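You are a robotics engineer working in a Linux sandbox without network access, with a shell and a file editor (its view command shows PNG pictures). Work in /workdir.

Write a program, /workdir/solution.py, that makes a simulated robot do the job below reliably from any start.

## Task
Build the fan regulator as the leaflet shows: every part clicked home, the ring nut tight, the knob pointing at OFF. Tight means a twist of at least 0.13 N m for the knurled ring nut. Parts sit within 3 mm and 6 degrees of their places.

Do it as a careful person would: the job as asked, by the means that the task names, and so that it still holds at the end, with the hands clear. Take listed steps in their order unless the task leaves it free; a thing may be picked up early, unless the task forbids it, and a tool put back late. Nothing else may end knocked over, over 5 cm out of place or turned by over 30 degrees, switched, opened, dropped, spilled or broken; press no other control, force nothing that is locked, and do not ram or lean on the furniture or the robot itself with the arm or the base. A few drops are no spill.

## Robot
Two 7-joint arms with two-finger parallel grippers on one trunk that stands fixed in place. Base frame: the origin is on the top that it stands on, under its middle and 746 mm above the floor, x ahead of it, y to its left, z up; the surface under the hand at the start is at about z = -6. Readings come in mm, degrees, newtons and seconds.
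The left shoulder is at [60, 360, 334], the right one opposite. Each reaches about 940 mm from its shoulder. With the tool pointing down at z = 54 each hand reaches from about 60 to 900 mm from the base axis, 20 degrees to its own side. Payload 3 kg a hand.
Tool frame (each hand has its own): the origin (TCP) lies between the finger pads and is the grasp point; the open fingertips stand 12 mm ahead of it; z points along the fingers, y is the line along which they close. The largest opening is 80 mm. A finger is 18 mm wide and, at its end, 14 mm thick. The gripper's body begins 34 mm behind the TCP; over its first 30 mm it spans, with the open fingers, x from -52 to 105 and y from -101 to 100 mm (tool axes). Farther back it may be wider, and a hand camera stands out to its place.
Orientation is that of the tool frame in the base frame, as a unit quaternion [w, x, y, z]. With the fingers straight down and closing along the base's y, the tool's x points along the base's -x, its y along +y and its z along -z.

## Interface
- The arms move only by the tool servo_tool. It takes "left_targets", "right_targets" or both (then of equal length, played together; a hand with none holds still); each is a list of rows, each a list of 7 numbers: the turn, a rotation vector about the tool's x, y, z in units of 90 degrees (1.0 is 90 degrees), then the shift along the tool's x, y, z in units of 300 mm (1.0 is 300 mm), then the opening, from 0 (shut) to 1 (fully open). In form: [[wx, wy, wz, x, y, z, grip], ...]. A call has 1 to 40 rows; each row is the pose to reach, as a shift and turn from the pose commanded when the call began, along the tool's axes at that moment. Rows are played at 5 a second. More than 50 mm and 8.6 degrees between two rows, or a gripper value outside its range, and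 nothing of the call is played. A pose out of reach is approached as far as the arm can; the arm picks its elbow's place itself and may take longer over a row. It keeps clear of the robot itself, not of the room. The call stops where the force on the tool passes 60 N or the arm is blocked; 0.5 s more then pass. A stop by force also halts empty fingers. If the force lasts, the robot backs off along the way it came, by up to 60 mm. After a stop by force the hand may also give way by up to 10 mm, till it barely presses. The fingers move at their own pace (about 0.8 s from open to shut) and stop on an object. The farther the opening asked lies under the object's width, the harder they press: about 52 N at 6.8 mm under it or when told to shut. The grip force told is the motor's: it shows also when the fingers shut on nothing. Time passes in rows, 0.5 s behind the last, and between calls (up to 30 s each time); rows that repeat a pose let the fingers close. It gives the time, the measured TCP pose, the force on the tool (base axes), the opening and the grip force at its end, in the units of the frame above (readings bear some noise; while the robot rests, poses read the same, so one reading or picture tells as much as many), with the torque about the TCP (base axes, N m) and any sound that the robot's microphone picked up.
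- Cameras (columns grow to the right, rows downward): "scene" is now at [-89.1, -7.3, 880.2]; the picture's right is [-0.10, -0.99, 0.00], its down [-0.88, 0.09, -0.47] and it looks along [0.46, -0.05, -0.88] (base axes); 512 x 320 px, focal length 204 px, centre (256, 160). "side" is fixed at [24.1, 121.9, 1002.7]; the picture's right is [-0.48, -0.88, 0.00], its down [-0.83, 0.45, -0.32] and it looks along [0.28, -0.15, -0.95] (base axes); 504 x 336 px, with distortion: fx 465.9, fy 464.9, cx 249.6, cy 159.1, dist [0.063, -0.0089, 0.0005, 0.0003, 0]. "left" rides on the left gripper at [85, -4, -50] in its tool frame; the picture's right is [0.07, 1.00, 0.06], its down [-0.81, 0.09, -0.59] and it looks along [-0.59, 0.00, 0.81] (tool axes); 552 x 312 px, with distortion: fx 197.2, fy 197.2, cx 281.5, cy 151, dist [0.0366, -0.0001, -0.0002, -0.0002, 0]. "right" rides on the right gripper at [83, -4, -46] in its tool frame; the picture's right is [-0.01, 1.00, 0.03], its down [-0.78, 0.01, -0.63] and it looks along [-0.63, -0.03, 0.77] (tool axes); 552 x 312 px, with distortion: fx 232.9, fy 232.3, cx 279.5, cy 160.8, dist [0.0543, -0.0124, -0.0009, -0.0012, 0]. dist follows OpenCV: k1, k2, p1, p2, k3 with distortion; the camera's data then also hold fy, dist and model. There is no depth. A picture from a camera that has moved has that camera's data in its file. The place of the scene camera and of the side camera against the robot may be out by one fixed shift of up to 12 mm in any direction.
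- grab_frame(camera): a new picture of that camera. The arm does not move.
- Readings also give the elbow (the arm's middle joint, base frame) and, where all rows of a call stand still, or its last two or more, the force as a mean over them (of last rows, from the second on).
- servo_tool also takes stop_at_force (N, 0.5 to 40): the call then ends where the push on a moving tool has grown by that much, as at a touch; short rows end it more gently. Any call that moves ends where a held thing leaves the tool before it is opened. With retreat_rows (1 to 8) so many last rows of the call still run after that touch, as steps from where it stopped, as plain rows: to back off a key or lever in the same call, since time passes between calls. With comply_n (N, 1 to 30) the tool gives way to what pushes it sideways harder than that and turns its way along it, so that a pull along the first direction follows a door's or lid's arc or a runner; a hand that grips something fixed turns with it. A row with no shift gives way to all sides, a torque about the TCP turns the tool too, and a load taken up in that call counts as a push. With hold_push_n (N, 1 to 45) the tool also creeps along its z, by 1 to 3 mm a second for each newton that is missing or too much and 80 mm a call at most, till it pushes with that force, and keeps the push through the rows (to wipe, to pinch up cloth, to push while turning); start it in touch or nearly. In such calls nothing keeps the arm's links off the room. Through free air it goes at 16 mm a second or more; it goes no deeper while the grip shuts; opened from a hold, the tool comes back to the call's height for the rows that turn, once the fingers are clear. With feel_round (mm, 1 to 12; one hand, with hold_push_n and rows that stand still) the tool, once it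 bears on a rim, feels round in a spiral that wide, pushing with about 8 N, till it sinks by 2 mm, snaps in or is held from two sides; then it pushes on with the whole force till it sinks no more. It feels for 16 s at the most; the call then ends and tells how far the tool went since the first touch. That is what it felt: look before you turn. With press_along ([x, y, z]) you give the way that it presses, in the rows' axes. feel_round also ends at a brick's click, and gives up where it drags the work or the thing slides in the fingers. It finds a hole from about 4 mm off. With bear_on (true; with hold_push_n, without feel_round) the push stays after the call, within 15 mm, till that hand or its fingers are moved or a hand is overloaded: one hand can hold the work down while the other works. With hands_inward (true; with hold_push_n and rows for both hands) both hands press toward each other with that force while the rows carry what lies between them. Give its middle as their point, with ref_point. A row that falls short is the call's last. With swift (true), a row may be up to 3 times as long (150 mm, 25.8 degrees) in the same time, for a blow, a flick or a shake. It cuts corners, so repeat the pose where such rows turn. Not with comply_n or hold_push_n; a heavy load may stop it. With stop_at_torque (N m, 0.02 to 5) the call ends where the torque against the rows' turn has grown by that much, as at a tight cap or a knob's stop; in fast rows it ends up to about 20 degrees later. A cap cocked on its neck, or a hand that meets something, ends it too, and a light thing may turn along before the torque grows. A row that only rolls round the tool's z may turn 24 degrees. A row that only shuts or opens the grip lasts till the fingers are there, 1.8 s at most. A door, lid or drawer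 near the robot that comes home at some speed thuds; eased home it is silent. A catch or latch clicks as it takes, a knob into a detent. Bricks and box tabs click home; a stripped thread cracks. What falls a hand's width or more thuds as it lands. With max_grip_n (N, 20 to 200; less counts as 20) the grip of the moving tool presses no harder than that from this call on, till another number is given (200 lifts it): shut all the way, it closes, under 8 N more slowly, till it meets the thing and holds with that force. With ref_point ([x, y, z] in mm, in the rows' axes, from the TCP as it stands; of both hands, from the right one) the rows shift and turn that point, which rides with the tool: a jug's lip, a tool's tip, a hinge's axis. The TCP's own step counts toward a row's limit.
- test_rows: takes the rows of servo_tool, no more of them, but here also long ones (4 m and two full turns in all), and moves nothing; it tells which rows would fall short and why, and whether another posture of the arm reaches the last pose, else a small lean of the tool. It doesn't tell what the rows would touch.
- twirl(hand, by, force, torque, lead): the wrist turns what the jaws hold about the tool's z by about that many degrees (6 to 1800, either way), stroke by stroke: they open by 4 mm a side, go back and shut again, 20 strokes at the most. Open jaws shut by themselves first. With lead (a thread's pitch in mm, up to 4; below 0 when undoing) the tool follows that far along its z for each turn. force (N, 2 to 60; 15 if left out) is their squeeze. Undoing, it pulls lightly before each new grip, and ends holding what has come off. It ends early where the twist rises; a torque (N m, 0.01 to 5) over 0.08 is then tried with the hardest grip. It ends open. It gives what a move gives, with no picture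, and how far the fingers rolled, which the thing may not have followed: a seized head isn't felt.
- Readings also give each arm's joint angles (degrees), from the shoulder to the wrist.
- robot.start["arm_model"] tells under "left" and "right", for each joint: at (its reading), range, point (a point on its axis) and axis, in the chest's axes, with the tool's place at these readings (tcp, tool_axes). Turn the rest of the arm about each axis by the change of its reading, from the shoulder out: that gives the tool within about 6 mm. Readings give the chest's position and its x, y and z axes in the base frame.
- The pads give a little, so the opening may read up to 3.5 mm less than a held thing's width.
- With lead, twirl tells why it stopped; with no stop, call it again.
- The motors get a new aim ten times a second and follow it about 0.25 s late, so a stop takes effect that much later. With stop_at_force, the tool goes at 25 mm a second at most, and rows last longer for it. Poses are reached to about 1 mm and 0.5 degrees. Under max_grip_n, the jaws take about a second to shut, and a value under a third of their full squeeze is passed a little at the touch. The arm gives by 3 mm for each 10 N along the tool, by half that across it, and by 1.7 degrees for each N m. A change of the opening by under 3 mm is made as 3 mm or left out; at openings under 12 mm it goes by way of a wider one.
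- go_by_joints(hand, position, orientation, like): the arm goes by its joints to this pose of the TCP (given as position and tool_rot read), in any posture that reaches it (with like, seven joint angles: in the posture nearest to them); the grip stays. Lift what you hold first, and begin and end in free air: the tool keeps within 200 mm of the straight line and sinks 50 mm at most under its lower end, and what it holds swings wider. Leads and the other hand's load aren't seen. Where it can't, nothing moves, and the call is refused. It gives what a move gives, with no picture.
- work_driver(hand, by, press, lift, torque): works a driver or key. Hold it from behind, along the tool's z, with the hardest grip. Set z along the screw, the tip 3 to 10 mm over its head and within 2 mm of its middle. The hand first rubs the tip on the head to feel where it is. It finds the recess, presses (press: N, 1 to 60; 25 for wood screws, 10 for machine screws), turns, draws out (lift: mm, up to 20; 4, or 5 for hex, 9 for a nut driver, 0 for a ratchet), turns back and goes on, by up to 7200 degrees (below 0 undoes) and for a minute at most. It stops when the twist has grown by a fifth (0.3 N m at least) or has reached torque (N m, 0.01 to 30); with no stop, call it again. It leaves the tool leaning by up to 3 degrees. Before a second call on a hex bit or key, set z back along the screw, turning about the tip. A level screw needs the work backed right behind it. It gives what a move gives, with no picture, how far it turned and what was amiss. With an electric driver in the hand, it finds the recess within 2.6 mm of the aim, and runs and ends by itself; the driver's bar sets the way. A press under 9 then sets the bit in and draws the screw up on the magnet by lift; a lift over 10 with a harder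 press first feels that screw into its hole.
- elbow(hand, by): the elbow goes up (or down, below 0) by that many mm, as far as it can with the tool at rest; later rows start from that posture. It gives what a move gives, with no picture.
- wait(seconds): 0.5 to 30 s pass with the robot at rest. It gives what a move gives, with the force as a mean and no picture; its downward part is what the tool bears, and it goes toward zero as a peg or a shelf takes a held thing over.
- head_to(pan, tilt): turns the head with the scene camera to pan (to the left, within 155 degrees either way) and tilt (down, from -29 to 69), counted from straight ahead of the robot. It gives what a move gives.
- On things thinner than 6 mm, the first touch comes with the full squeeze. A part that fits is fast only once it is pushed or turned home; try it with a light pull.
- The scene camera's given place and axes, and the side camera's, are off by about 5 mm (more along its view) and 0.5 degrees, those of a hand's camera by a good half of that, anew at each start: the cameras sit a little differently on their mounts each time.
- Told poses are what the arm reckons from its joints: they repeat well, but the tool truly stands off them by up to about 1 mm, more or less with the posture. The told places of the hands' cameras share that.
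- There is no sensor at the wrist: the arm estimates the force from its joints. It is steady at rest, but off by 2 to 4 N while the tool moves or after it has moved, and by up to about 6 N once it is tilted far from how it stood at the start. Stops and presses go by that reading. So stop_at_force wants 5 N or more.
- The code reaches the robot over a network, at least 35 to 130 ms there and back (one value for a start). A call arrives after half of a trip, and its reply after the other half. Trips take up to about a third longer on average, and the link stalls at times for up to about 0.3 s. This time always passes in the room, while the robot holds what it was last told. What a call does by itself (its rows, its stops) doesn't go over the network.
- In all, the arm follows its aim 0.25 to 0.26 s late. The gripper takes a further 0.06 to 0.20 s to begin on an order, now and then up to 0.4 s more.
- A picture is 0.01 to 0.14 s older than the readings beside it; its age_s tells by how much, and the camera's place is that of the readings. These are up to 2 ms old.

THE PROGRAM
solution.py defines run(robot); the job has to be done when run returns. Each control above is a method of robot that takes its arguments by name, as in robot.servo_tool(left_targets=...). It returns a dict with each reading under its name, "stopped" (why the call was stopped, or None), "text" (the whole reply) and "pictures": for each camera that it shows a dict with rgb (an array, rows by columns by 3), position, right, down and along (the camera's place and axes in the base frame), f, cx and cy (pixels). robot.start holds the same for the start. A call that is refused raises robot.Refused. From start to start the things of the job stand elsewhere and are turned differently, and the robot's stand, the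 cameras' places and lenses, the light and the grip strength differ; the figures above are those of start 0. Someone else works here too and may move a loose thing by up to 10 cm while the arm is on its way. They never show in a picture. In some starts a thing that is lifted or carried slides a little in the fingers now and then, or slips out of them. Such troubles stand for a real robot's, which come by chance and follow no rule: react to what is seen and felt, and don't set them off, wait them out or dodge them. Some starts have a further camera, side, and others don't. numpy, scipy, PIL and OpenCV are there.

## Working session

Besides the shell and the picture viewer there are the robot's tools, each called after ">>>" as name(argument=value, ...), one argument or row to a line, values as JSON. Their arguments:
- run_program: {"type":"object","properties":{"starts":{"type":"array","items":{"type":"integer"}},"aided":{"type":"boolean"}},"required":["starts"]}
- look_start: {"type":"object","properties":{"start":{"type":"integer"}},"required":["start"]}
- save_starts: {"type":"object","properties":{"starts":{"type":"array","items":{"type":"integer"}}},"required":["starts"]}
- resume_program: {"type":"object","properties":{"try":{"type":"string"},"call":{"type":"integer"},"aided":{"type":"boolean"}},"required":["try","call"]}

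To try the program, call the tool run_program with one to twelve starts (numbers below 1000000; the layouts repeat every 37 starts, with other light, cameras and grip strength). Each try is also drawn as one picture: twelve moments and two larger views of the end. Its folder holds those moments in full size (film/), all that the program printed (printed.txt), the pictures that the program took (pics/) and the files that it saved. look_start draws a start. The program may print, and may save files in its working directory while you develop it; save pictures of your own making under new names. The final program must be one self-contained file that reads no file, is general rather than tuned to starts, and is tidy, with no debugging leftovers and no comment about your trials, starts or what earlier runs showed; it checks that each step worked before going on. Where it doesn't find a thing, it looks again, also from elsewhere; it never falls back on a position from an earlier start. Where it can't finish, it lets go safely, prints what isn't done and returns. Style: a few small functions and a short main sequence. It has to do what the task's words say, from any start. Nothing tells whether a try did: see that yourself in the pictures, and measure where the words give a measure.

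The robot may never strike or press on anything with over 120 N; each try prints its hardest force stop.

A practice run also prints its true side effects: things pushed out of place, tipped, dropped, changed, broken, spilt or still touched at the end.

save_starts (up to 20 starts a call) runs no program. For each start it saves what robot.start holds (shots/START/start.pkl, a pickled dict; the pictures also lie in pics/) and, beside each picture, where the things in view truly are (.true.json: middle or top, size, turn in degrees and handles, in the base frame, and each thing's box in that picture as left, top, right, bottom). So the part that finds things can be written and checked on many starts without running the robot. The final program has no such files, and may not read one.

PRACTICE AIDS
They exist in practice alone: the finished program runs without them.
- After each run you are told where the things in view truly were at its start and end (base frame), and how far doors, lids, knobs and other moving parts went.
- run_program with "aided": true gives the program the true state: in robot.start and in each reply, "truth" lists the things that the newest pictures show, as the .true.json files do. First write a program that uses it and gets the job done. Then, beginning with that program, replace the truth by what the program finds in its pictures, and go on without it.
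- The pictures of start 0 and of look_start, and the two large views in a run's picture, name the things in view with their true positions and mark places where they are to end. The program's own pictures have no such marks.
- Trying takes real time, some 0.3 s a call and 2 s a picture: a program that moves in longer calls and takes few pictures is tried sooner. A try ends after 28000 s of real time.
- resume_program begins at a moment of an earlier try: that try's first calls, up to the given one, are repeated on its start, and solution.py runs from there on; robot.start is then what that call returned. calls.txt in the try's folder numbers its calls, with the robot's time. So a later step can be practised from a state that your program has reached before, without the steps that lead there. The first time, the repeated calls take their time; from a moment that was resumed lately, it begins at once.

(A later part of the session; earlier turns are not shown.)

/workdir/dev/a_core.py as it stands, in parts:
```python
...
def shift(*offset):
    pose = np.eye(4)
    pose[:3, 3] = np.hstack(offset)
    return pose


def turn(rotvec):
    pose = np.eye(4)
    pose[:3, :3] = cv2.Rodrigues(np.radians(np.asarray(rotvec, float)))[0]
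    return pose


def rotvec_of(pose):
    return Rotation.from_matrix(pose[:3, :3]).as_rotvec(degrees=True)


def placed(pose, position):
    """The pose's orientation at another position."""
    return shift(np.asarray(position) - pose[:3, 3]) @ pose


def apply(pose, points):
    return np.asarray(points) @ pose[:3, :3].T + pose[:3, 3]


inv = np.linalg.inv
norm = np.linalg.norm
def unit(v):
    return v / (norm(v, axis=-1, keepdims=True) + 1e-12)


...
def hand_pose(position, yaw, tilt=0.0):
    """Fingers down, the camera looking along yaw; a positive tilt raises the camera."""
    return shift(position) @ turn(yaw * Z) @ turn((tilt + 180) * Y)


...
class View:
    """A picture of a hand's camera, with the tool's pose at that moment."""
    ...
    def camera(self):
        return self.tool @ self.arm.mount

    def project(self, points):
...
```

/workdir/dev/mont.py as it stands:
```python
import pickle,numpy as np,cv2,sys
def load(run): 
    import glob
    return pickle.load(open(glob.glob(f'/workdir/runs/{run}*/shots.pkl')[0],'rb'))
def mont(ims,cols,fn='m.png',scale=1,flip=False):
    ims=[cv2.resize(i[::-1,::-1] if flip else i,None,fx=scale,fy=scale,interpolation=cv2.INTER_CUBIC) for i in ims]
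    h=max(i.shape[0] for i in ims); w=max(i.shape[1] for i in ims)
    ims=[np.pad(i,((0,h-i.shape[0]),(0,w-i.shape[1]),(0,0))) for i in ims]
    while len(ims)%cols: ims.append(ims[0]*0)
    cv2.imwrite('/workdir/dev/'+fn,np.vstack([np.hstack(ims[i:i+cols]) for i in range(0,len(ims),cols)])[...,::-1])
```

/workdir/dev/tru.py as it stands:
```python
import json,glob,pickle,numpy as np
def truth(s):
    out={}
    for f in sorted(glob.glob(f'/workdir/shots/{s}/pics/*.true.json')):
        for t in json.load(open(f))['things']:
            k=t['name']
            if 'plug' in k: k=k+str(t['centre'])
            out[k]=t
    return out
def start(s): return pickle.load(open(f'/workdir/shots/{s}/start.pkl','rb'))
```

```bash
cd /workdir/dev; python3 -c "
import matplotlib; print(matplotlib.__version__)"; python3 -c "
from a_core import *
import pickle,glob
np.set_printoptions(suppress=True,linewidth=200,precision=2)
rec=pickle.load(open(glob.glob('../runs/005*/rec.pkl')[0],'rb'))
for c,m,q in rec[:22]+rec[50:72]: print(c[:3,3],m[:3,3],rotvec_of(c@inv(hand_pose([0,0,0],-20))),rotvec_of(m@inv(hand_pose([0,0,0],-20))))
"
```

```text
[350.52  -0.14  89.18] [350.6   0.1  89.9] [-0.28  0.4  -0.04] [-0.39  0.42 -0.04]
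[350.07   0.53  89.53] [349.8   1.2  89.8] [-0.28  0.4  -0.04] [-0.39  0.42 -0.04]
[351.13   0.03  90.15] [350.6   0.1  91. ] [-0.28  0.4  -0.04] [-0.39  0.42 -0.04]
[351.11   0.59  90.21] [350.7   1.1  90.7] [-0.28  0.4  -0.04] [-0.39  0.42 -0.04]
[350.71   0.79  90.59] [350.8   1.   90.8] [-0.28  0.4  -0.04] [-0.39  0.42 -0.04]
[351.15   0.52  90.66] [350.8   1.2  92. ] [-0.28  0.4  -0.04] [-0.39  0.42 -0.04]
[351.43   0.35  90.27] [351.5   0.1  91.2] [-0.28  0.4  -0.04] [-0.39  0.42 -0.04]
[350.93   0.94  90.14] [350.9   1.3  91.3] [-0.28  0.4  -0.04] [-0.39  0.42 -0.04]
[350.31   1.87  89.96] [349.8   2.3  91.1] [-0.28  0.4  -0.04] [-0.39  0.42 -0.04]
[350.98   1.83  89.74] [351.    2.1  91.1] [-0.28  0.4  -0.04] [-0.39  0.42 -0.04]
[350.98   1.2   88.87] [350.9   1.2  90. ] [-0.28  0.4  -0.04] [-0.39  0.42 -0.04]
[350.46   2.09  88.56] [350.2   2.4  89.6] [-0.28  0.4  -0.04] [-0.39  0.42 -0.04]
[349.87   1.97  87.65] [349.9   2.4  88.5] [-0.28  0.4  -0.04] [-0.39  0.42 -0.04]
[350.19   2.92  87.55] [350.2   3.4  88.9] [-0.28  0.4  -0.04] [-0.39  0.42 -0.04]
[350.9    2.99  87.25] [351.1   3.   87.8] [-0.28  0.4  -0.04] [-0.39  0.42 -0.15]
[351.3    3.69  87.46] [351.2   4.4  88.2] [-0.28  0.4  -0.04] [-0.39  0.42 -0.04]
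[351.13   3.44  88.14] [351.    3.4  89.2] [-0.28  0.4  -0.04] [-0.39  0.42 -0.04]
[351.02   2.91  87.7 ] [351.    3.4  89.1] [-0.28  0.4  -0.04] [-0.39  0.42 -0.04]
[352.15   2.7   87.99] [352.    3.4  89. ] [-0.28  0.4  -0.04] [-0.39  0.42 -0.04]
[351.69   2.46  87.28] [351.8   2.2  88. ] [-0.28  0.4  -0.04] [-0.39  0.42 -0.04]
[351.46   3.    87.24] [350.8   3.5  87.7] [-0.28  0.4  -0.04] [-0.39  0.42 -0.04]
[352.18   2.87  87.52] [351.9   3.1  88.9] [-0.28  0.4  -0.04] [-0.39  0.42 -0.04]
[352.96   7.66  93.76] [352.1   8.   94.6] [ 0.63  0.14 -0.03] [ 0.64  0.35 -0.04]
[352.92   7.34  93.73] [352.2   8.1  94.6] [0.51 0.11 0.08] [ 0.64  0.35 -0.04]
[352.16   7.03  93.21] [352.2   7.1  94.6] [ 0.4  -0.07  0.16] [ 0.54 -0.21  0.55]
[352.7    7.2   93.04] [352.1   7.1  94.6] [ 0.44 -0.37  0.08] [ 0.54 -0.21  0.55]
[352.23   7.31  92.83] [352.1   7.3  93.7] [ 0.53 -0.39  0.15] [ 0.54 -0.21  0.55]
[351.84   6.65  92.5 ] [352.1   7.3  93.7] [ 0.62 -0.32  0.24] [ 0.54 -0.21  0.55]
[351.51   6.21  91.9 ] [350.9   6.2  93.2] [ 0.93 -0.71  0.18] [ 1.03 -0.76  0.55]
[350.87   6.58  92.02] [351.1   7.1  93.1] [ 1.25 -0.88  0.18] [ 1.5  -0.73  0.42]
[350.17   7.14  92.78] [350.1   7.3  94.1] [ 0.73 -0.8   0.4 ] [ 1.03 -0.76  0.55]
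[349.46   7.37  92.96] [349.    7.3  94. ] [ 0.76 -0.58  0.15] [ 1.03 -0.76  0.42]
[350.46   8.08  92.51] [350.5   8.3  93.9] [ 0.77 -0.81  0.39] [ 1.05 -0.65  0.55]
[350.28   7.79  92.88] [350.5   8.2  93.9] [ 0.61 -0.65  0.49] [ 1.05 -0.65  0.42]
[350.16   8.55  93.44] [350.5   8.2  93.9] [ 0.84 -0.48  0.32] [ 1.05 -0.65  0.55]
[350.24   9.13  93.99] [350.4   9.2  95. ] [ 1.11 -0.81  0.28] [ 1.03 -0.76  0.53]
[350.53   8.75  94.48] [350.3   9.1  94.9] [ 1.17 -1.1   0.19] [ 1.4  -1.29  0.42]
[350.07   8.66  94.57] [350.2   9.   94.9] [ 1.35 -1.02  0.17] [ 1.4  -1.29  0.42]
[349.14   8.42  94.36] [349.1   8.2  94.7] [ 1.22 -1.07  0.02] [ 1.4  -1.29  0.42]
[350.16   9.16  95.07] [350.6   9.3  95.9] [ 0.91 -1.25 -0.27] [ 0.93 -1.33 -0.15]
[350.37   9.16  95.05] [350.2   9.5  95.8] [ 0.62 -1.24  0.47] [ 0.93 -1.33  0.53]
[350.76   9.12  95.28] [350.3   9.5  95.8] [ 0.52 -0.93  0.51] [ 0.93 -1.33  0.42]
[351.7    9.53  94.75] [350.9  10.   96.3] [ 0.77 -0.46  0.6 ] [ 0.98 -0.4   0.77]
[352.21   9.28  94.22] [351.6   9.7  94.8] [ 1.15 -0.09  0.83] [ 1.49 -0.15  1.  ]Traceback (most recent call last):
  File "<string>", line 2, in <module>
    import matplotlib; print(matplotlib.__version__)
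    ^^^^^^^^^^^^^^^^^
ModuleNotFoundError: No module named 'matplotlib'
```

```bash
cd /workdir/dev; head -24 ../runs/005*/printed.txt | cut -c1-200; python3 -c "
from mont import *
S=load('005')
print([(i,s['tag'][-6:],s['side'][0]) for i,s in enumerate(S)])
mont([s['pic']['rgb'] for s in S[:8]],4,flip=True,scale=0.9)
"; pip list 2>/dev/null | head -30; which gcc
```

```text
[  2.3   4.7 -10.9 135.1  -4.2  73.2  -6.5]
[ -0.5 -18.2 -12.  160.8 -10.4  69.7  -4.4]
[ 22.5  -9.4   9.5 152.6  19.3  67.   19. ]
[ 17.5   9.8   5.2 128.3  12.2  73.5  16. ]
[  0.9   3.9  -2.1 136.   -0.7  73.3  -0.8]
[  0.4 -19.2  -2.1 161.9  -1.7  70.1  -0.2]
[ 21.1  -4.2  17.5 146.5  22.9  66.3  23.5]
[ 16.4  13.4  12.6 123.5  13.3  73.1  22. ]
fly right [ 400. -360.  430.] [ 397.3 -360.5  428.7] False [  3.6 -40.9  -2.8 141.7  -1.8  79.    2.1]
cannot left [400. 360. 430.] [339.9    0.02 430.    -0.02   0.    -0.  ]
cannot right [361.64 -18.49  73.  ] [455.66  48.56  73.   -98.56  -0.    -0.  ]
cannot right [366.77  -4.4   73.  ] [469.65  49.23  73.   -39.23   0.    -0.  ]
cannot right [357.13   7.1   73.  ] [472.29  51.03  73.    18.97   0.    -0.  ]
cannot right [342.36   4.49  73.  ] [461.08  52.25  73.    77.75   0.     0.  ]
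cannot right [337.23  -9.6   73.  ] [446.82  51.67  73.   138.33  -0.     0.  ]
cannot right [296.02  -7.    49.96] [424.66  56.25  49.96 123.75  -0.   -30.  ]
cannot right [352.    48.98  49.96] [502.55  54.49  49.96  35.51 -30.     0.  ]
cannot right [352.  -7. 163.] [458.13  50.42 163.   -50.42   0.    -0.  ]
cannot right [352.  -7. 163.] [458.13  50.42 163.    39.58   0.    -0.  ]
cannot right [ 367.45 -134.17   60.97] [381.46  36.32  60.97  68.68 -28.98  -7.76]
cannot right [ 396.58 -226.56   60.97] [362.01  21.65  60.97 -91.65  28.19  10.26]
cannot right [ 430.55 -290.49   54.  ] [376.93  10.64  54.   -80.64  -0.    -0.  ]
cannot right [ 447. -267.   54.] [397.94  13.53  54.   -13.53   0.    -0.  ]
fly right [ 429.75 -223.04   16.32] [ 429.4 -223.7   21.3] False [ 37.2  24.1 -10.1 140.9 -30.3  38.7 -25.6]
[(0, 'survey', 'l'), (1, 'survey', 'l'), (2, 'survey', 'l'), (3, 'survey', 'l'), (4, 'survey', 'r'), (5, 'survey', 'r'), (6, 'survey', 'r'), (7, 'survey', 'r'), (8, 'r base', 'l'), (9, 'r base', 'l'), (10, 'r base', 'l'), (11, 'r base', 'l'), (12, 'r base', 'l'), (13, 'r base', 'l'), (14, 'r base', 'l'), (15, 'r base', 'l'), (16, 'r base', 'l'), (17, 'r base', 'l'), (18, ' board', 'l'), (19, ' board', 'l'), (20, ' board', 'l'), (21, ' board', 'l'), (22, ' board', 'l'), (23, ' board', 'l'), (24, ' board', 'l'), (25, 'sistor', 'l'), (26, 'sistor', 'l'), (27, 'sistor', 'l'), (28, 'sistor', 'l'), (29, 'r base', 'r'), (30, ' cover', 'r'), (31, ' cover', 'r'), (32, ' cover', 'r'), (33, ' cover', 'r'), (34, ' cover', 'r'), (35, ' plate', 'r'), (36, ' plate', 'r'), (37, ' plate', 'r'), (38, ' block', 'r'), (39, ' block', 'r'), (40, ' block', 'r'), (41, ' block', 'r'), (42, ' block', 'r'), (43, ' block', 'r')]which: no gcc in (/usr/local/sbin:/usr/local/bin:/usr/sbin:/usr/bin:/sbin:/bin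)
```

View /workdir/dev/m.png

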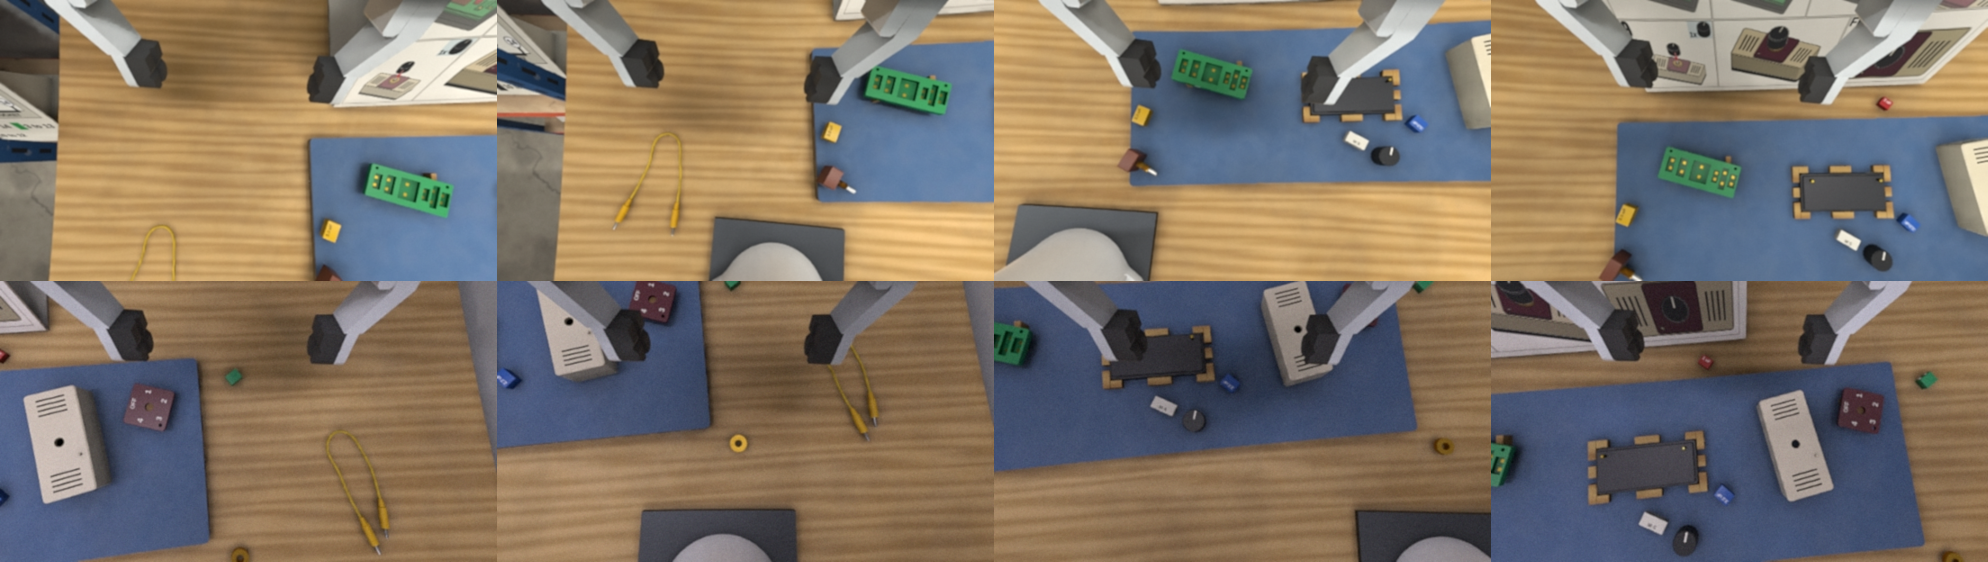

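```bash
cd /workdir/dev; cat > util.py <<'EOF'
import pickle,glob,types,numpy as np,cv2
np.set_printoptions(suppress=True,linewidth=200,precision=2)
from mont import mont,load
def views_of(S,View,told=True):
    arms={}
    out=[]
    for s in S:
        a=arms.setdefault(s['side'],types.SimpleNamespace(side=s['side'],mount=s['told'],told_mount=s['told'],width=80))
        if not told: a.mount=s['mount']
        a.width=s['width']; v=View(s['pic'],s['tool'],a); v.tag=s['tag']; v.truth=s.get('truth'); out.append(v)
    return out,arms
def rect(v,T,w,h,res):
    xs,ys=np.meshgrid(np.arange(-w/2,w/2,res),np.arange(h/2,-h/2,-res))
    P=np.stack([xs,ys,0*xs],-1)@T[:3,:3].T+T[:3,3]
    uv=v.project(P).astype(np.float32)
    return np.clip(cv2.remap(v.rgb,uv[...,0],uv[...,1],cv2.INTER_CUBIC),0,255).astype(np.uint8)
def grid(im,w,h,res,step=10):
    im=im.copy()
    for x in np.arange(-(w//2//step)*step,w/2,step):
        for y in np.arange(-(h//2//step)*step,h/2,step):
            cv2.drawMarker(im,(int(round((x+w/2)/res)),int(round((h/2-y)/res))),(255,0,255) if x or y else (255,255,0),cv2.MARKER_CROSS,5)
    return im
def gam(x,g=0.6): return (255*(np.clip(x,0,255)/255.)**g).astype(np.uint8)
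EOF
python3 -c "
from a_core import *
from util import *
V,arms=views_of(load('005'),View)
ims=[]
for i in (14,15,9,11): ims.append(grid(gam(rect(V[i],shift(352,-7,14)@turn(-84*Z),150,84,.16)),150,84,.16))
for i in (19,24): ims.append(grid(rect(V[i],shift(364,197,21)@turn(-101*Z),150,84,.16),150,84,.16))
mont(ims,2)
ims=[]
for i in range(38,44):
    u,v=V[i].project(np.array([467,-367,-2.])).astype(int); ims.append(gam(V[i].rgb[max(v-35,0):v+35,u-35:u+35]))
for i in range(25,29):
    u,v=V[i].project(np.array([287,-17,9.])).astype(int); ims.append(gam(V[i].rgb[max(v-35,0):v+35,u-35:u+35]))
mont(ims,5,'m2.png',4.5,True)
"
```

```text
(no output)
```

View /workdir/dev/m.png

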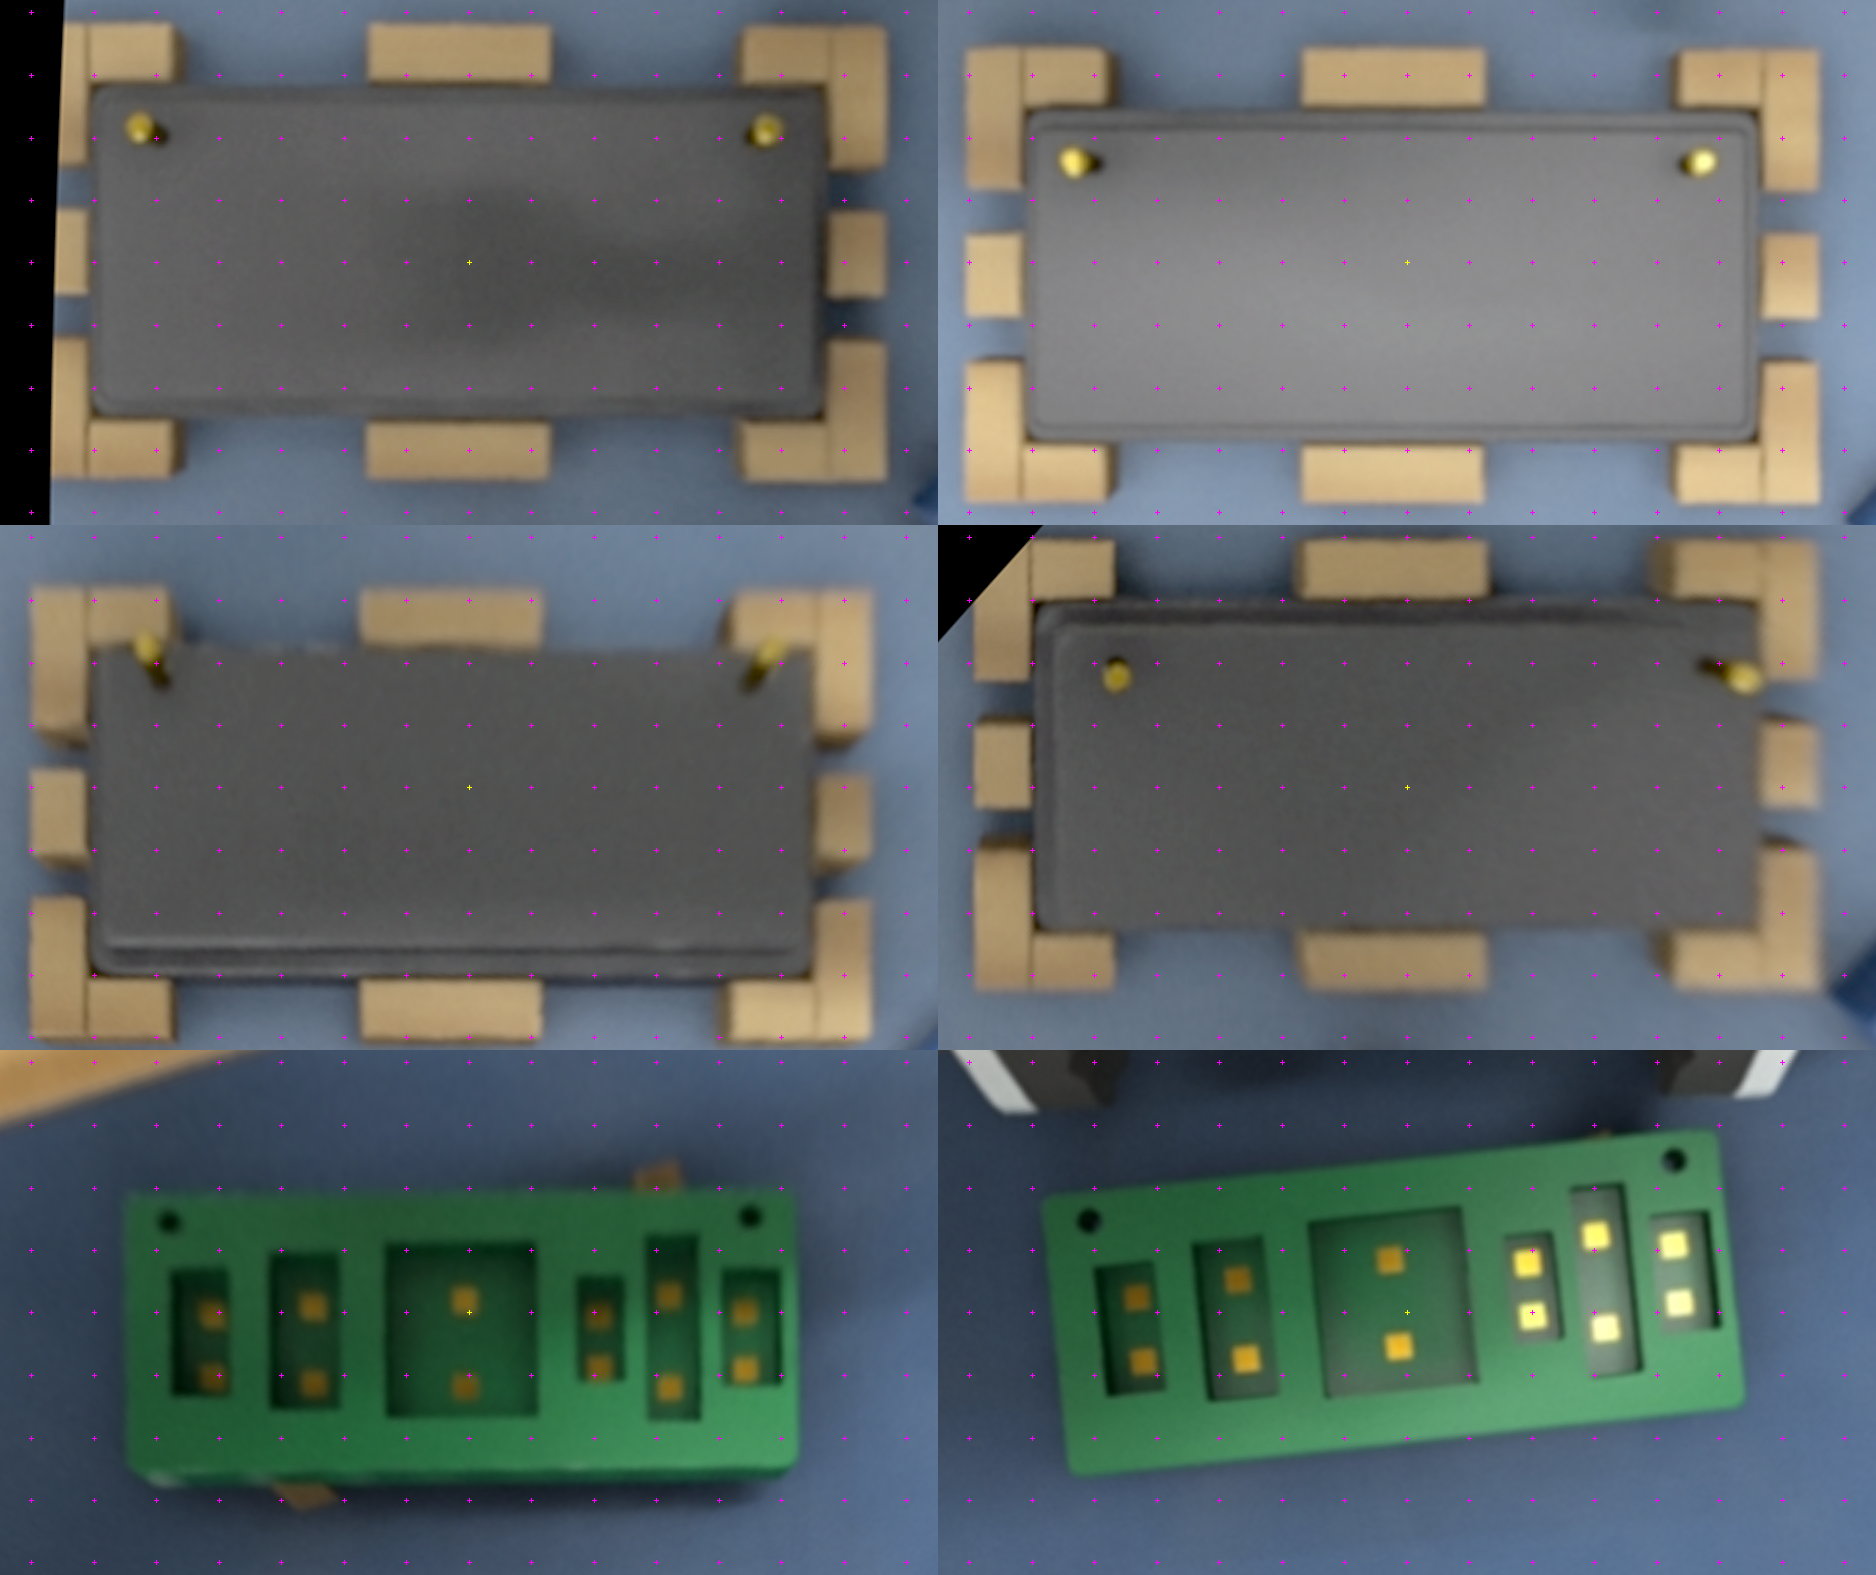

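View /workdir/dev/m2.png

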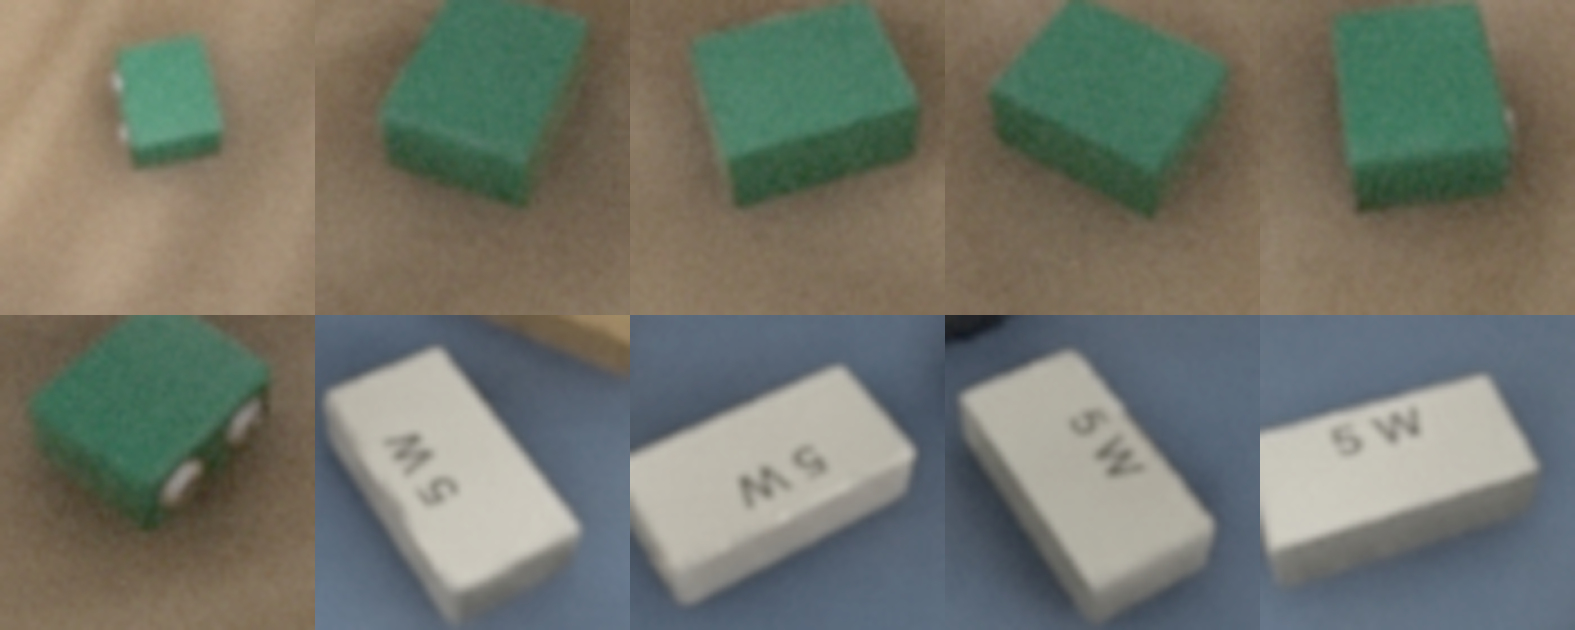

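```bash
cd /workdir/dev; python3 -c "
from tru import *
import collections
np.set_printoptions(suppress=True,precision=2)
by=collections.defaultdict(list)
rel=collections.defaultdict(list)
for s in range(1,37):
    T=truth(s)
    if 'regulator kit board' not in T: continue
    k=T['regulator kit board']; b=T['regulator base']
    sc=k['size'][0]/701.
    a=np.radians(b['yaw']); R=np.array([[np.cos(a),np.sin(a),0],[-np.sin(a),np.cos(a),0],[0,0,1]])
    for n,t in T.items():
        if 'size' in t and 'plug' not in n:
            by[n].append(np.array(t['size'])/sc)
            o=np.array(b['centre']); o[2]=b['foot_top_z'][0]
            rel[n].append(np.r_[R@(np.array(t['centre'])-o)/(sc if 'leaf' not in n else 1),(t['yaw']-b['yaw']+180)%360-180])
    by['thick'].append([(b['foot_top_z'][0]-k['foot_top_z'][0])/sc,sc,0])
for n,v in by.items(): print(n,np.mean(v,0),np.std(v,0), (np.min(rel[n],0),np.mean(rel[n],0),np.max(rel[n],0)) if n in rel else (np.min(v,0),np.max(v,0)))
"
cat > b_fit.py <<'EOF'

# ---------------------------------------------------------------- shapes

def outline(width, depth, radius=0.0, x=0.0, y=0.0):
    """The corners of a rectangle with rounded corners, anticlockwise."""
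    steps = np.linspace(0, 90, 7 if radius > 5 else 4) if radius else np.zeros(1)
    steps = steps[:-1] if 2 * radius == width else steps
    corners = []
    for quarter, signs in enumerate([(1, 1), (-1, 1), (-1, -1), (1, -1)]):
        arc = np.radians(90 * quarter + steps)
        middle = np.multiply(signs, [width / 2 - radius, depth / 2 - radius]) + [x, y]
        corners.append(middle + radius * np.c_[np.cos(arc), np.sin(arc)])
    return np.vstack(corners)


def circle(diameter, x=0.0, y=0.0):
    return outline(diameter, diameter, diameter / 2, x, y)


def side_normals(corners):
    sides = np.roll(corners, -1, 0) - corners
    return unit(np.c_[sides[:, 1], -sides[:, 0], np.zeros(len(sides))])


def rim_edges(corners, height, facing, spacing, flat=False):
    """Edge samples round an outline: point, direction, both faces' normals, whether it is sharp."""
    ends = np.roll(corners, -1, 0)
    run = np.r_[0, np.cumsum(norm(ends - corners, axis=1))]
    count = max(int(run[-1] / spacing), 8)
    normals = side_normals(corners)
    for along in (np.arange(count) + 0.5) * run[-1] / count:
        i = np.searchsorted(run, along) - 1
        direction = unit(np.r_[ends[i] - corners[i], 0])
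        if len(corners) > 4 or min(along - run[i], run[i + 1] - along) > 0.8:
            point = np.r_[corners[i], height] + direction * (along - run[i])
            yield np.r_[point, direction, facing * Z, facing * Z if flat else normals[i], 1]


def upright_edges(corners, bottom, top, spacing):
    normals = side_normals(corners)
    count = int((top - bottom) / spacing)
    for i, k in itertools.product(range(len(corners)), range(count)):
        height = bottom + (top - bottom) * (k + 0.5) / count
        yield np.r_[corners[i], height, Z, normals[i - 1], normals[i], len(corners) == 4]


class Shape:
    """Upright convex prisms (outline, bottom, top) and marks (outline, height) on top faces."""

    def __init__(self, solids, marks=(), spacing=1.5):
        edges, self.hulls, self.corners = [], [], []
        for corners, bottom, top in solids:
            edges += [*rim_edges(corners, top, 1, spacing), *rim_edges(corners, bottom, -1, spacing),
                      *upright_edges(corners, bottom, top, spacing)]
            normals = side_normals(corners)
            offsets = np.r_[np.sum(normals[:, :2] * corners, 1), top, -bottom]
            self.hulls.append((np.vstack([normals, Z, -Z]), offsets))
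            self.corners.append(np.vstack([np.c_[corners, np.full(len(corners), h)] for h in (bottom, top)]))
        for corners, height in marks:
            edges += rim_edges(corners, height, 1, spacing, flat=True)
        self.edges = np.array(edges)
        self.low, self.high = np.vstack(self.corners).min(0), np.vstack(self.corners).max(0)

    def distance(self, points):
        """Roughly how far each point is outside the shape."""
        return np.min([(points @ normals.T - offsets).max(-1) for normals, offsets in self.hulls], 0)

    def hides(self, eye, points, margin=-0.1):
        """Which points the shape, grown by the margin, hides from the eye."""
        hidden = np.zeros(len(points), bool)
        for normals, offsets in self.hulls:
            rate = (points - eye) @ normals.T + 1e-9
            reach = (offsets + margin - normals @ eye) / rate
            hidden |= np.where(rate < 0, reach, 0).max(1) < np.where(rate > 0, reach, 1).min(1)
        return hidden

    def seen_edges(self, eye):
        """The edge samples that show from the eye, and which of them lie on the silhouette."""
        points, sight = self.edges[:, :3], unit(eye - self.edges[:, :3])
        first, second = (np.sum(sight * self.edges[:, k:k + 3], 1) for k in (6, 9))
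        outer = (first > 0) != (second > 0)
        seen = outer | (np.minimum(first, second) > 0.2) & (self.edges[:, 12] > 0)
        seen[seen] = ~self.hides(eye, points[seen])
        return self.edges[seen], outer[seen]


class Thing:
    """A shape at a pose and a scale."""

    def __init__(self, shape, pose, scale=1.0):
        self.shape, self.pose, self.scale = shape, pose, scale

    def at(self, pose):
        return Thing(self.shape, pose, self.scale)

    @property
    def position(self):
        return self.pose[:3, 3]

    def outer(self, points):
        return apply(self.pose, np.multiply(points, self.scale))

    def inner(self, points):
        return apply(inv(self.pose), points) / self.scale

    def frame(self, *offset):
        """The pose at a point of the shape."""
        return placed(self.pose, self.outer(np.hstack(offset)))

    def corners(self):
        return self.outer(np.vstack(self.shape.corners))

    def distance(self, points):
        return self.shape.distance(self.inner(points)) * self.scale

    def hides(self, eye, points, margin=1.0):
        return self.shape.hides(self.inner(eye), self.inner(points), margin)


FINGER = Shape([(outline(18, 14, y=7), -6, 12), (outline(20, 13, y=14), -16, -6),
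                (outline(21, 18, y=18), -36, -16)], spacing=3)


def fingers(tool, width):
    return [Thing(FINGER, tool @ turn(flip * Z) @ shift(width / 2 * Y)) for flip in (0, 180)]


# ---------------------------------------------------------------- fitting shapes to pictures

def sample(image, pixels):
    flat = np.asarray(pixels, np.float32).reshape(-1, pixels.shape[-2], 2)
    values = cv2.remap(image, flat, None, cv2.INTER_LINEAR, borderMode=cv2.BORDER_REPLICATE)
    return values.reshape(pixels.shape[:-1] + image.shape[2:])


def in_sight(view, points, others=()):
    """Which points are in the picture and not behind the fingers or other things."""
    pixels = view.project(points)
    seen = np.all((pixels > 4) & (pixels < np.array(view.rgb.shape[1::-1]) - 5), 1)
    for thing in [*fingers(view.tool, view.width), *others]:
        seen[seen] = ~thing.hides(view.camera[:3, 3], points[seen])
    return seen


def edge_normals(view, thing, edges):
    """Where the edge samples fall in the picture, and the directions across them there."""
    pixels = view.project(thing.outer(edges[:, :3]))
    along = unit(view.project(thing.outer(edges[:, :3] + 0.5 * edges[:, 3:6])) - pixels)
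    return pixels, along[:, ::-1] * [1, -1]


def match_edges(view, thing, reach, others):
    """For each edge sample in sight: its point, the picture's edge within reach of it, its normal and contrast."""
    edges, _ = thing.shape.seen_edges(thing.inner(view.camera[:3, 3]))
    edges = edges[in_sight(view, thing.outer(edges[:, :3]), others)]
    pixels, normals = edge_normals(view, thing, edges)
    if not len(edges):
        return edges[:, :3], pixels, normals, np.zeros(0)
    offsets = np.arange(-reach - 1.25, reach + 1.26, 0.25)
    lines = pixels[:, None] + offsets[:, None] * normals[:, None]
    beside = (normals[:, ::-1] * [1, -1])[:, None]
    profile = sum(sample(view.rgb, lines + k * beside) for k in (-1, 0, 1)) / 3
    step = profile[:, 6:] - profile[:, :-6]
    contrast = norm(step - 0.5 * step.mean(2, keepdims=True), axis=2)
    contrast, offsets = cv2.GaussianBlur(contrast, (5, 1), 1.2), offsets[3:-3]
    before, middle, after = contrast[:, :-2], contrast[:, 1:-1], contrast[:, 2:]
    peaks = np.where((middle >= before) & (middle > after), middle, 0)
    best = np.arange(len(edges)), np.argmax(peaks * np.exp(-(offsets[1:-1] / reach) ** 2), 1)
    fine = (after[best] - before[best]) / np.maximum(2 * middle[best] - before[best] - after[best], 1e-3)
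    offset = offsets[1:-1][best[1]] + 0.125 * np.clip(fine, -1, 1)
    return edges[:, :3], pixels + offset[:, None] * normals, normals, peaks[best]


def nudged(pose, change):
    """The pose shifted and turned about its own origin, both along the outer axes."""
    return placed(turn(change[3:6]) @ pose, pose[:3, 3] + change[:3])


def fit(thing, views, slack, reaches=(4, 3, 2, 1.5, 1.5), others=()):
    """Moves a thing onto its edges in the views; gives it and the share of its edges that were found.

    The slack tells how far each of these may be off: position (3), turn (3), and optionally
    scale (1) and the camera's position (3) and turn (3) on the hand, which is then corrected.
    """
    slack = np.r_[slack, np.zeros(13 - len(slack))]
    arm, mount, state = views[0].arm, views[0].arm.mount, np.zeros(13)

    def changed(state):
        change = state * slack
        arm.mount = nudged(mount, change[7:])
        return Thing(thing.shape, nudged(thing.pose, change), thing.scale + change[6])

    def misses(state):
        moved = changed(state)
        return np.concatenate([np.sum((view.project(moved.outer(points)) - found) * normals, 1)
                               for view, (points, found, normals, _) in zip(views, matches)])

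    for reach in reaches:
        moved = changed(state)
        matches = [match_edges(view, moved, reach, others) for view in views]
        trust = np.clip(np.concatenate([match[3] for match in matches]) / 12, 0, 1) ** 2
        miss = misses(state)
        slopes = np.stack([(misses(state + 0.01 * axis) - miss) / 0.01 if free else 0 * miss
                           for axis, free in zip(np.eye(13), slack)], 1)
        step = np.zeros(13)
        for _ in range(6):
            weighted = slopes.T * trust / (1 + ((miss + slopes @ step) / (0.3 * reach)) ** 2)
            step = -np.linalg.solve(weighted @ slopes + np.eye(13), weighted @ miss + state)
        state = state + step
    found = np.sqrt(trust) * np.exp(-(misses(state) / 0.8) ** 2)
    fit.debug = misses(state), trust, matches  # DEBUG
    return changed(state), found.sum() / max(len(found), 20)

EOF
cat >> util.py <<'EOF'
def overlay(M,v,thing,half=60,scale=4,others=(),g=0.7,hh=None):
    hh=hh or half
    e,o=thing.shape.seen_edges(thing.inner(v.camera[:3,3])); P=thing.outer(e[:,:3]); ok=M.in_sight(v,P,others)
    c=v.project(thing.outer((thing.shape.low+thing.shape.high)/2)); c=np.round(c)-[half,hh]
    A=np.array([[scale,0,-c[0]*scale],[0,scale,-c[1]*scale]],float)
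    im=gam(cv2.warpAffine(v.rgb,A,(int(2*half*scale),int(2*hh*scale)),flags=cv2.INTER_CUBIC),g)
    for p in (v.project(P[ok])-c)*scale: cv2.circle(im,(int(round(p[0])),int(round(p[1]))),1 if scale>3 else 0,(255,0,255),-1)
    return im[::-1,::-1].copy()
def module(*files):
    m=types.ModuleType('m'); src=''.join(open('/workdir/dev/'+f).read() for f in files); open('/tmp/mod.py','w').write(src); exec(compile(src,'/tmp/mod.py','exec'),m.__dict__); return m
EOF
cat > meas.py <<'EOF'
from util import *
M=module('a_core.py','b_fit.py'); globals().update({k:v for k,v in M.__dict__.items() if k[0]!='_'})
def shapefit(make,p0,thing,views,slack,its=4,sig=1.0,reaches=(2,1.5,1.5)):
    """alternates: pose/camera fit and linearised joint step on shape parameters"""
    names=list(p0); p=np.array([p0[n] for n in names],float)
    mk=lambda p: make(**dict(zip(names,p)))
    sl=np.r_[slack,np.zeros(13-len(slack))]
    for it in range(its):
        thing=Thing(mk(p),thing.pose,thing.scale)
        thing,q=fit(thing,views,slack,reaches if it else (6,4,3,2,1.5))
        miss,trust,matches=fit.debug
        E=thing.shape.edges
        from scipy.spatial import cKDTree
        idx=[cKDTree(E[:,:3]).query(m[0])[1] for m in matches]
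        def res(th,P): return np.concatenate([np.sum((v.project(th.outer(P[i]))-m[1])*m[2],1) for v,m,i in zip(views,matches,idx)])
        J=[]
        for k in range(len(p)):
            d=np.zeros(len(p)); d[k]=1e-4
            E2=mk(p+d).edges
            if len(E2)!=len(E): d=-d; E2=mk(p+d).edges
            J.append((res(thing,E2[:,:3])-miss)/d[k]*sig if len(E2)==len(E) else 0*miss)
        arm=views[0].arm; m0=arm.mount
        for k in range(13):
            c=np.zeros(13); c[k]=sl[k]*0.01; arm.mount=nudged(m0,c[7:])
            J.append((res(Thing(thing.shape,nudged(thing.pose,c),thing.scale+c[6]),E[:,:3])-miss)/0.01)
        J=np.array(J).T; w=trust/(1+(miss/0.7)**2)
        st=-np.linalg.solve((J.T*w)@J+np.eye(J.shape[1]),(J.T*w)@miss)
        p=p+st[:len(p)]*sig; c=st[len(p):]*sl; arm.mount=nudged(m0,c[7:]); thing=Thing(mk(p),nudged(thing.pose,c),thing.scale+c[6])
    print('q %.2f mad %.3f'%(q,np.median(np.abs(miss))),{n:round(float(x),2) for n,x in zip(names,p)},thing.position,rotvec_of(thing.pose),'scale %.4f'%thing.scale,'cam',arm.mount[:3,3]-arm.told_mount[:3,3],rotvec_of(arm.mount@inv(arm.told_mount)))
    return thing
EOF
cat > t1.py <<'EOF'
from meas import *
V,arms=views_of(load('005'),View)
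def nest(a=74.3,b=39.3,t=10,h=10,cx=50,cy=14.7,mx=16,my=7.4):
    S=[]
    for s in (1,-1):
        S+=[(outline(2*mx,t,y=s*(b-t/2)),0,h),(outline(t,2*my,x=s*(a-t/2)),0,h)]
        for u in (1,-1): S+=[(outline(t,b-cy,x=s*(a-t/2),y=u*(b+cy)/2),0,h),(outline(a-cx,t,x=s*(a+cx)/2,y=u*(b-t/2)),0,h)]
    return Shape(S,spacing=2.5)
th=Thing(nest(),shift(352,-7,5)@turn(-84*Z),0.922)
th=shapefit(nest,dict(a=74.3,b=39.3,t=10,h=7,cx=50,cy=14.7,mx=16,my=7.4),th,V[8:18],[3,3,3,0,0,2,0,3,3,3,.4,.4,.4])
for v in V[8:18]:
    t,q=fit(th,[v],[3,3,3,0,0,2],(2,1.5)); print(t.position-th.position,rotvec_of(t.pose@inv(th.pose))[2].round(2),round(q,2))
ims=[overlay(M,V[i],th,150,3,hh=90) for i in (9,14)]
def board(L=116,W=48,h=6,**k):
    return Shape([(outline(L,W,2),-h,0)],[(outline(k['w%d'%i],k['d%d'%i],x=k['x%d'%i]),0) for i in range(6)]+[(circle(k['hd'],s*k['hx'],k['hy']),0) for s in (1,-1)],2)
p=dict(L=116.01,W=48,h=6.01,hd=4.4,hx=50.5,hy=19)
for i,(x,w,d) in enumerate([(-45,10,22),(-27,12,27),(0,26,30),(24,8,18),(36.5,9,32),(50,10,20)]): p.update({'x%d'%i:x,'w%d'%i:w+.31,'d%d'%i:d+.3})
th=shapefit(board,p,Thing(None,shift(364,197,21)@turn(-101*Z),0.922),V[18:23],[3,3,3,0,0,2,0])
for v in V[18:23]:
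    t,q=fit(th,[v],[3,3,3,0,0,2],(2,1.5)); print(t.position-th.position,rotvec_of(t.pose@inv(th.pose))[2].round(2),round(q,2))
ims+=[overlay(M,V[i],th,150,3,hh=90) for i in (19,21)]
mont(ims,2)
EOF
time python3 t1.py
```

```text
dial plate [54.06 54.06  4.17] [0.3  0.3  0.09] (array([ 278.83,   42.83,   13.15, -118.  ]), array([284.32,  51.52,  13.99, -33.72]), array([291.94,  56.45,  14.82, 114.  ]))
circuit board [116.16  48.04   6.25] [0.31 0.3  0.13] (array([-221.37,   34.46,   14.16, -179.  ]), array([-215.31,   40.16,   14.93,  -26.75]), array([-209.  ,   45.  ,   15.69,  178.  ]))
rotary switch [25.96 29.96 51.04] [0.33 0.25 0.31] (array([-389.83, -166.16,   -2.14, -179.  ]), array([-178.6 ,  -71.36,   11.36,   -5.47]), array([219.47,  96.  ,  13.77, 175.  ]))
large capacitor [12.06 26.93 19.06] [0.31 0.31 0.3 ] (array([-392.59, -167.06,   -6.13, -178.  ]), array([-258.26,  -48.73,    4.59,   -3.5 ]), array([ 28.37, 146.49,   6.41, 169.  ]))
medium capacitor [10.01 22.15 17.04] [0.34 0.33 0.3 ] (array([-234.67, -119.41,   -7.51, -160.  ]), array([-26.69,   5.73,   3.03,   1.97]), array([335.55, 157.66,   5.37, 179.  ]))
small capacitor [ 8.13 18.09 15.06] [0.33 0.29 0.3 ] (array([-252.79, -128.73,   -8.55, -179.  ]), array([-63.23,  29.98,   2.47,   5.16]), array([317.43, 135.58,   4.29, 161.  ]))
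ceramic resistor [ 9.07 32.04 16.07] [0.34 0.25 0.29] (array([ -43.48, -176.29,   -8.16, -175.  ]), array([171.83, -60.76,  -0.88,  -0.72]), array([414.79, 146.69,   5.22, 168.  ]))
terminal block [10.01 20.1  16.07] [0.34 0.31 0.29] (array([-147.52, -168.24,   -7.48, -158.  ]), array([100.5 , -19.2 ,   1.26,  -0.53]), array([398.31, 149.8 ,   5.37, 155.  ]))
regulator cover [128.1   58.1   34.48] [0.34 0.29 0.32] (array([ -20.82,  -53.09,   16.35, -179.  ]), array([144.26,  45.41,  17.24,  13.66]), array([217.78, 109.9 ,  18.  , 177.  ]))
knurled ring nut [23.32 23.32  7.3 ] [0.3  0.3  0.15] (array([ 240.26, -166.79,   -9.1 , -165.  ]), array([ 325.13, -112.16,   -1.28,   19.7 ]), array([422.92, -47.31,   4.15, 176.  ]))
regulator knob [29.47 29.47 18.09] [0.34 0.34 0.29] (array([  23.69, -172.98,   -3.21, -178.  ]), array([ 118.19, -130.72,    3.86,   -9.81]), array([237.35, -73.65,   9.66, 173.  ]))
fan regulator leaflet [437.38 200.99 275.97] [9.19 4.22 5.8 ] (array([-88.66, 224.72, 120.  ,  -4.  ]), array([  2.65, 248.33, 120.91,  -0.12]), array([ 96.24, 264.28, 122.  ,   4.  ]))
regulator base [128.1  58.1  20.1] [0.34 0.29 0.31] (array([0.  , 0.  , 9.13, 0.  ]), array([0.  , 0.  , 9.95, 0.  ]), array([ 0.  ,  0.  , 10.74,  0.  ]))
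regulator kit board [701.   250.21  24.  ] [0.   0.32 0.36] (array([ -1.06, -10.72,   0.  ,   0.  ]), array([ -0.08, -10.04,   0.  ,   0.  ]), array([ 0.56, -9.18,  0.  ,  0.  ]))
thick [12.07  0.96  0.  ] [0.43 0.02 0.  ] (array([11.26,  0.93,  0.  ]), array([12.88,  1.  ,  0.  ]))
q 0.63 mad 0.342 {'a': 74.95, 'b': 39.86, 't': 9.53, 'h': 5.89, 'cx': 50.39, 'cy': 15.37, 'mx': 15.96, 'my': 7.29} [351.42  -6.71   5.33] [  0.     0.   -83.99] scale 0.9220 cam [-1.99 -1.41  0.49] [ 0.19 -0.1   0.05]
[ 0.18  0.23 -0.21] -0.01 0.69
[-0.11 -0.27 -0.27] -0.19 0.61
[ 0.05 -0.01  0.1 ] 0.06 0.73
[-0.07  0.05 -0.07] 0.04 0.7
[ 0.12 -0.04  0.06] 0.11 0.64
[-0.09 -0.03 -0.2 ] -0.12 0.7
[ 0.27 -0.01  0.43] -0.14 0.62
[-0.08  0.02  0.23] -0.08 0.69
[ 0.1  -0.04  0.03] -0.01 0.61
[-0.04  0.06 -0.04] 0.08 0.79
q 0.83 mad 0.193 {'L': 115.67, 'W': 48.19, 'h': 5.29, 'hd': 3.81, 'hx': 50.18, 'hy': 19.05, 'x0': -45.1, 'w0': 10.23, 'd0': 22.19, 'x1': -27.05, 'w1': 12.29, 'd1': 27.29, 'x2': -0.03, 'w2': 26.4, 'd2': 30.43, 'x3': 24.0, 'w3': 8.31, 'd3': 18.24, 'x4': 36.57, 'w4': 9.4, 'd4': 32.34, 'x5': 50.12, 'w5': 10.49, 'd5': 20.39} [363.29 196.86  21.07] [  -0.     -0.   -100.47] scale 0.9220 cam [-1.99 -1.41  0.49] [ 0.19 -0.1   0.05]
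[0.   0.03 0.03] -0.14 0.94
[-0.09  0.05  0.12] 0.1 0.92
[0.07 0.42 0.06] 0.08 0.79
[ 0.01 -0.12 -0.1 ] 0.05 0.92
[ 0.03 -0.32  0.16] -0.04 0.92
real	0m3.731s
user	0m4.589s
sys	0m0.164s
```

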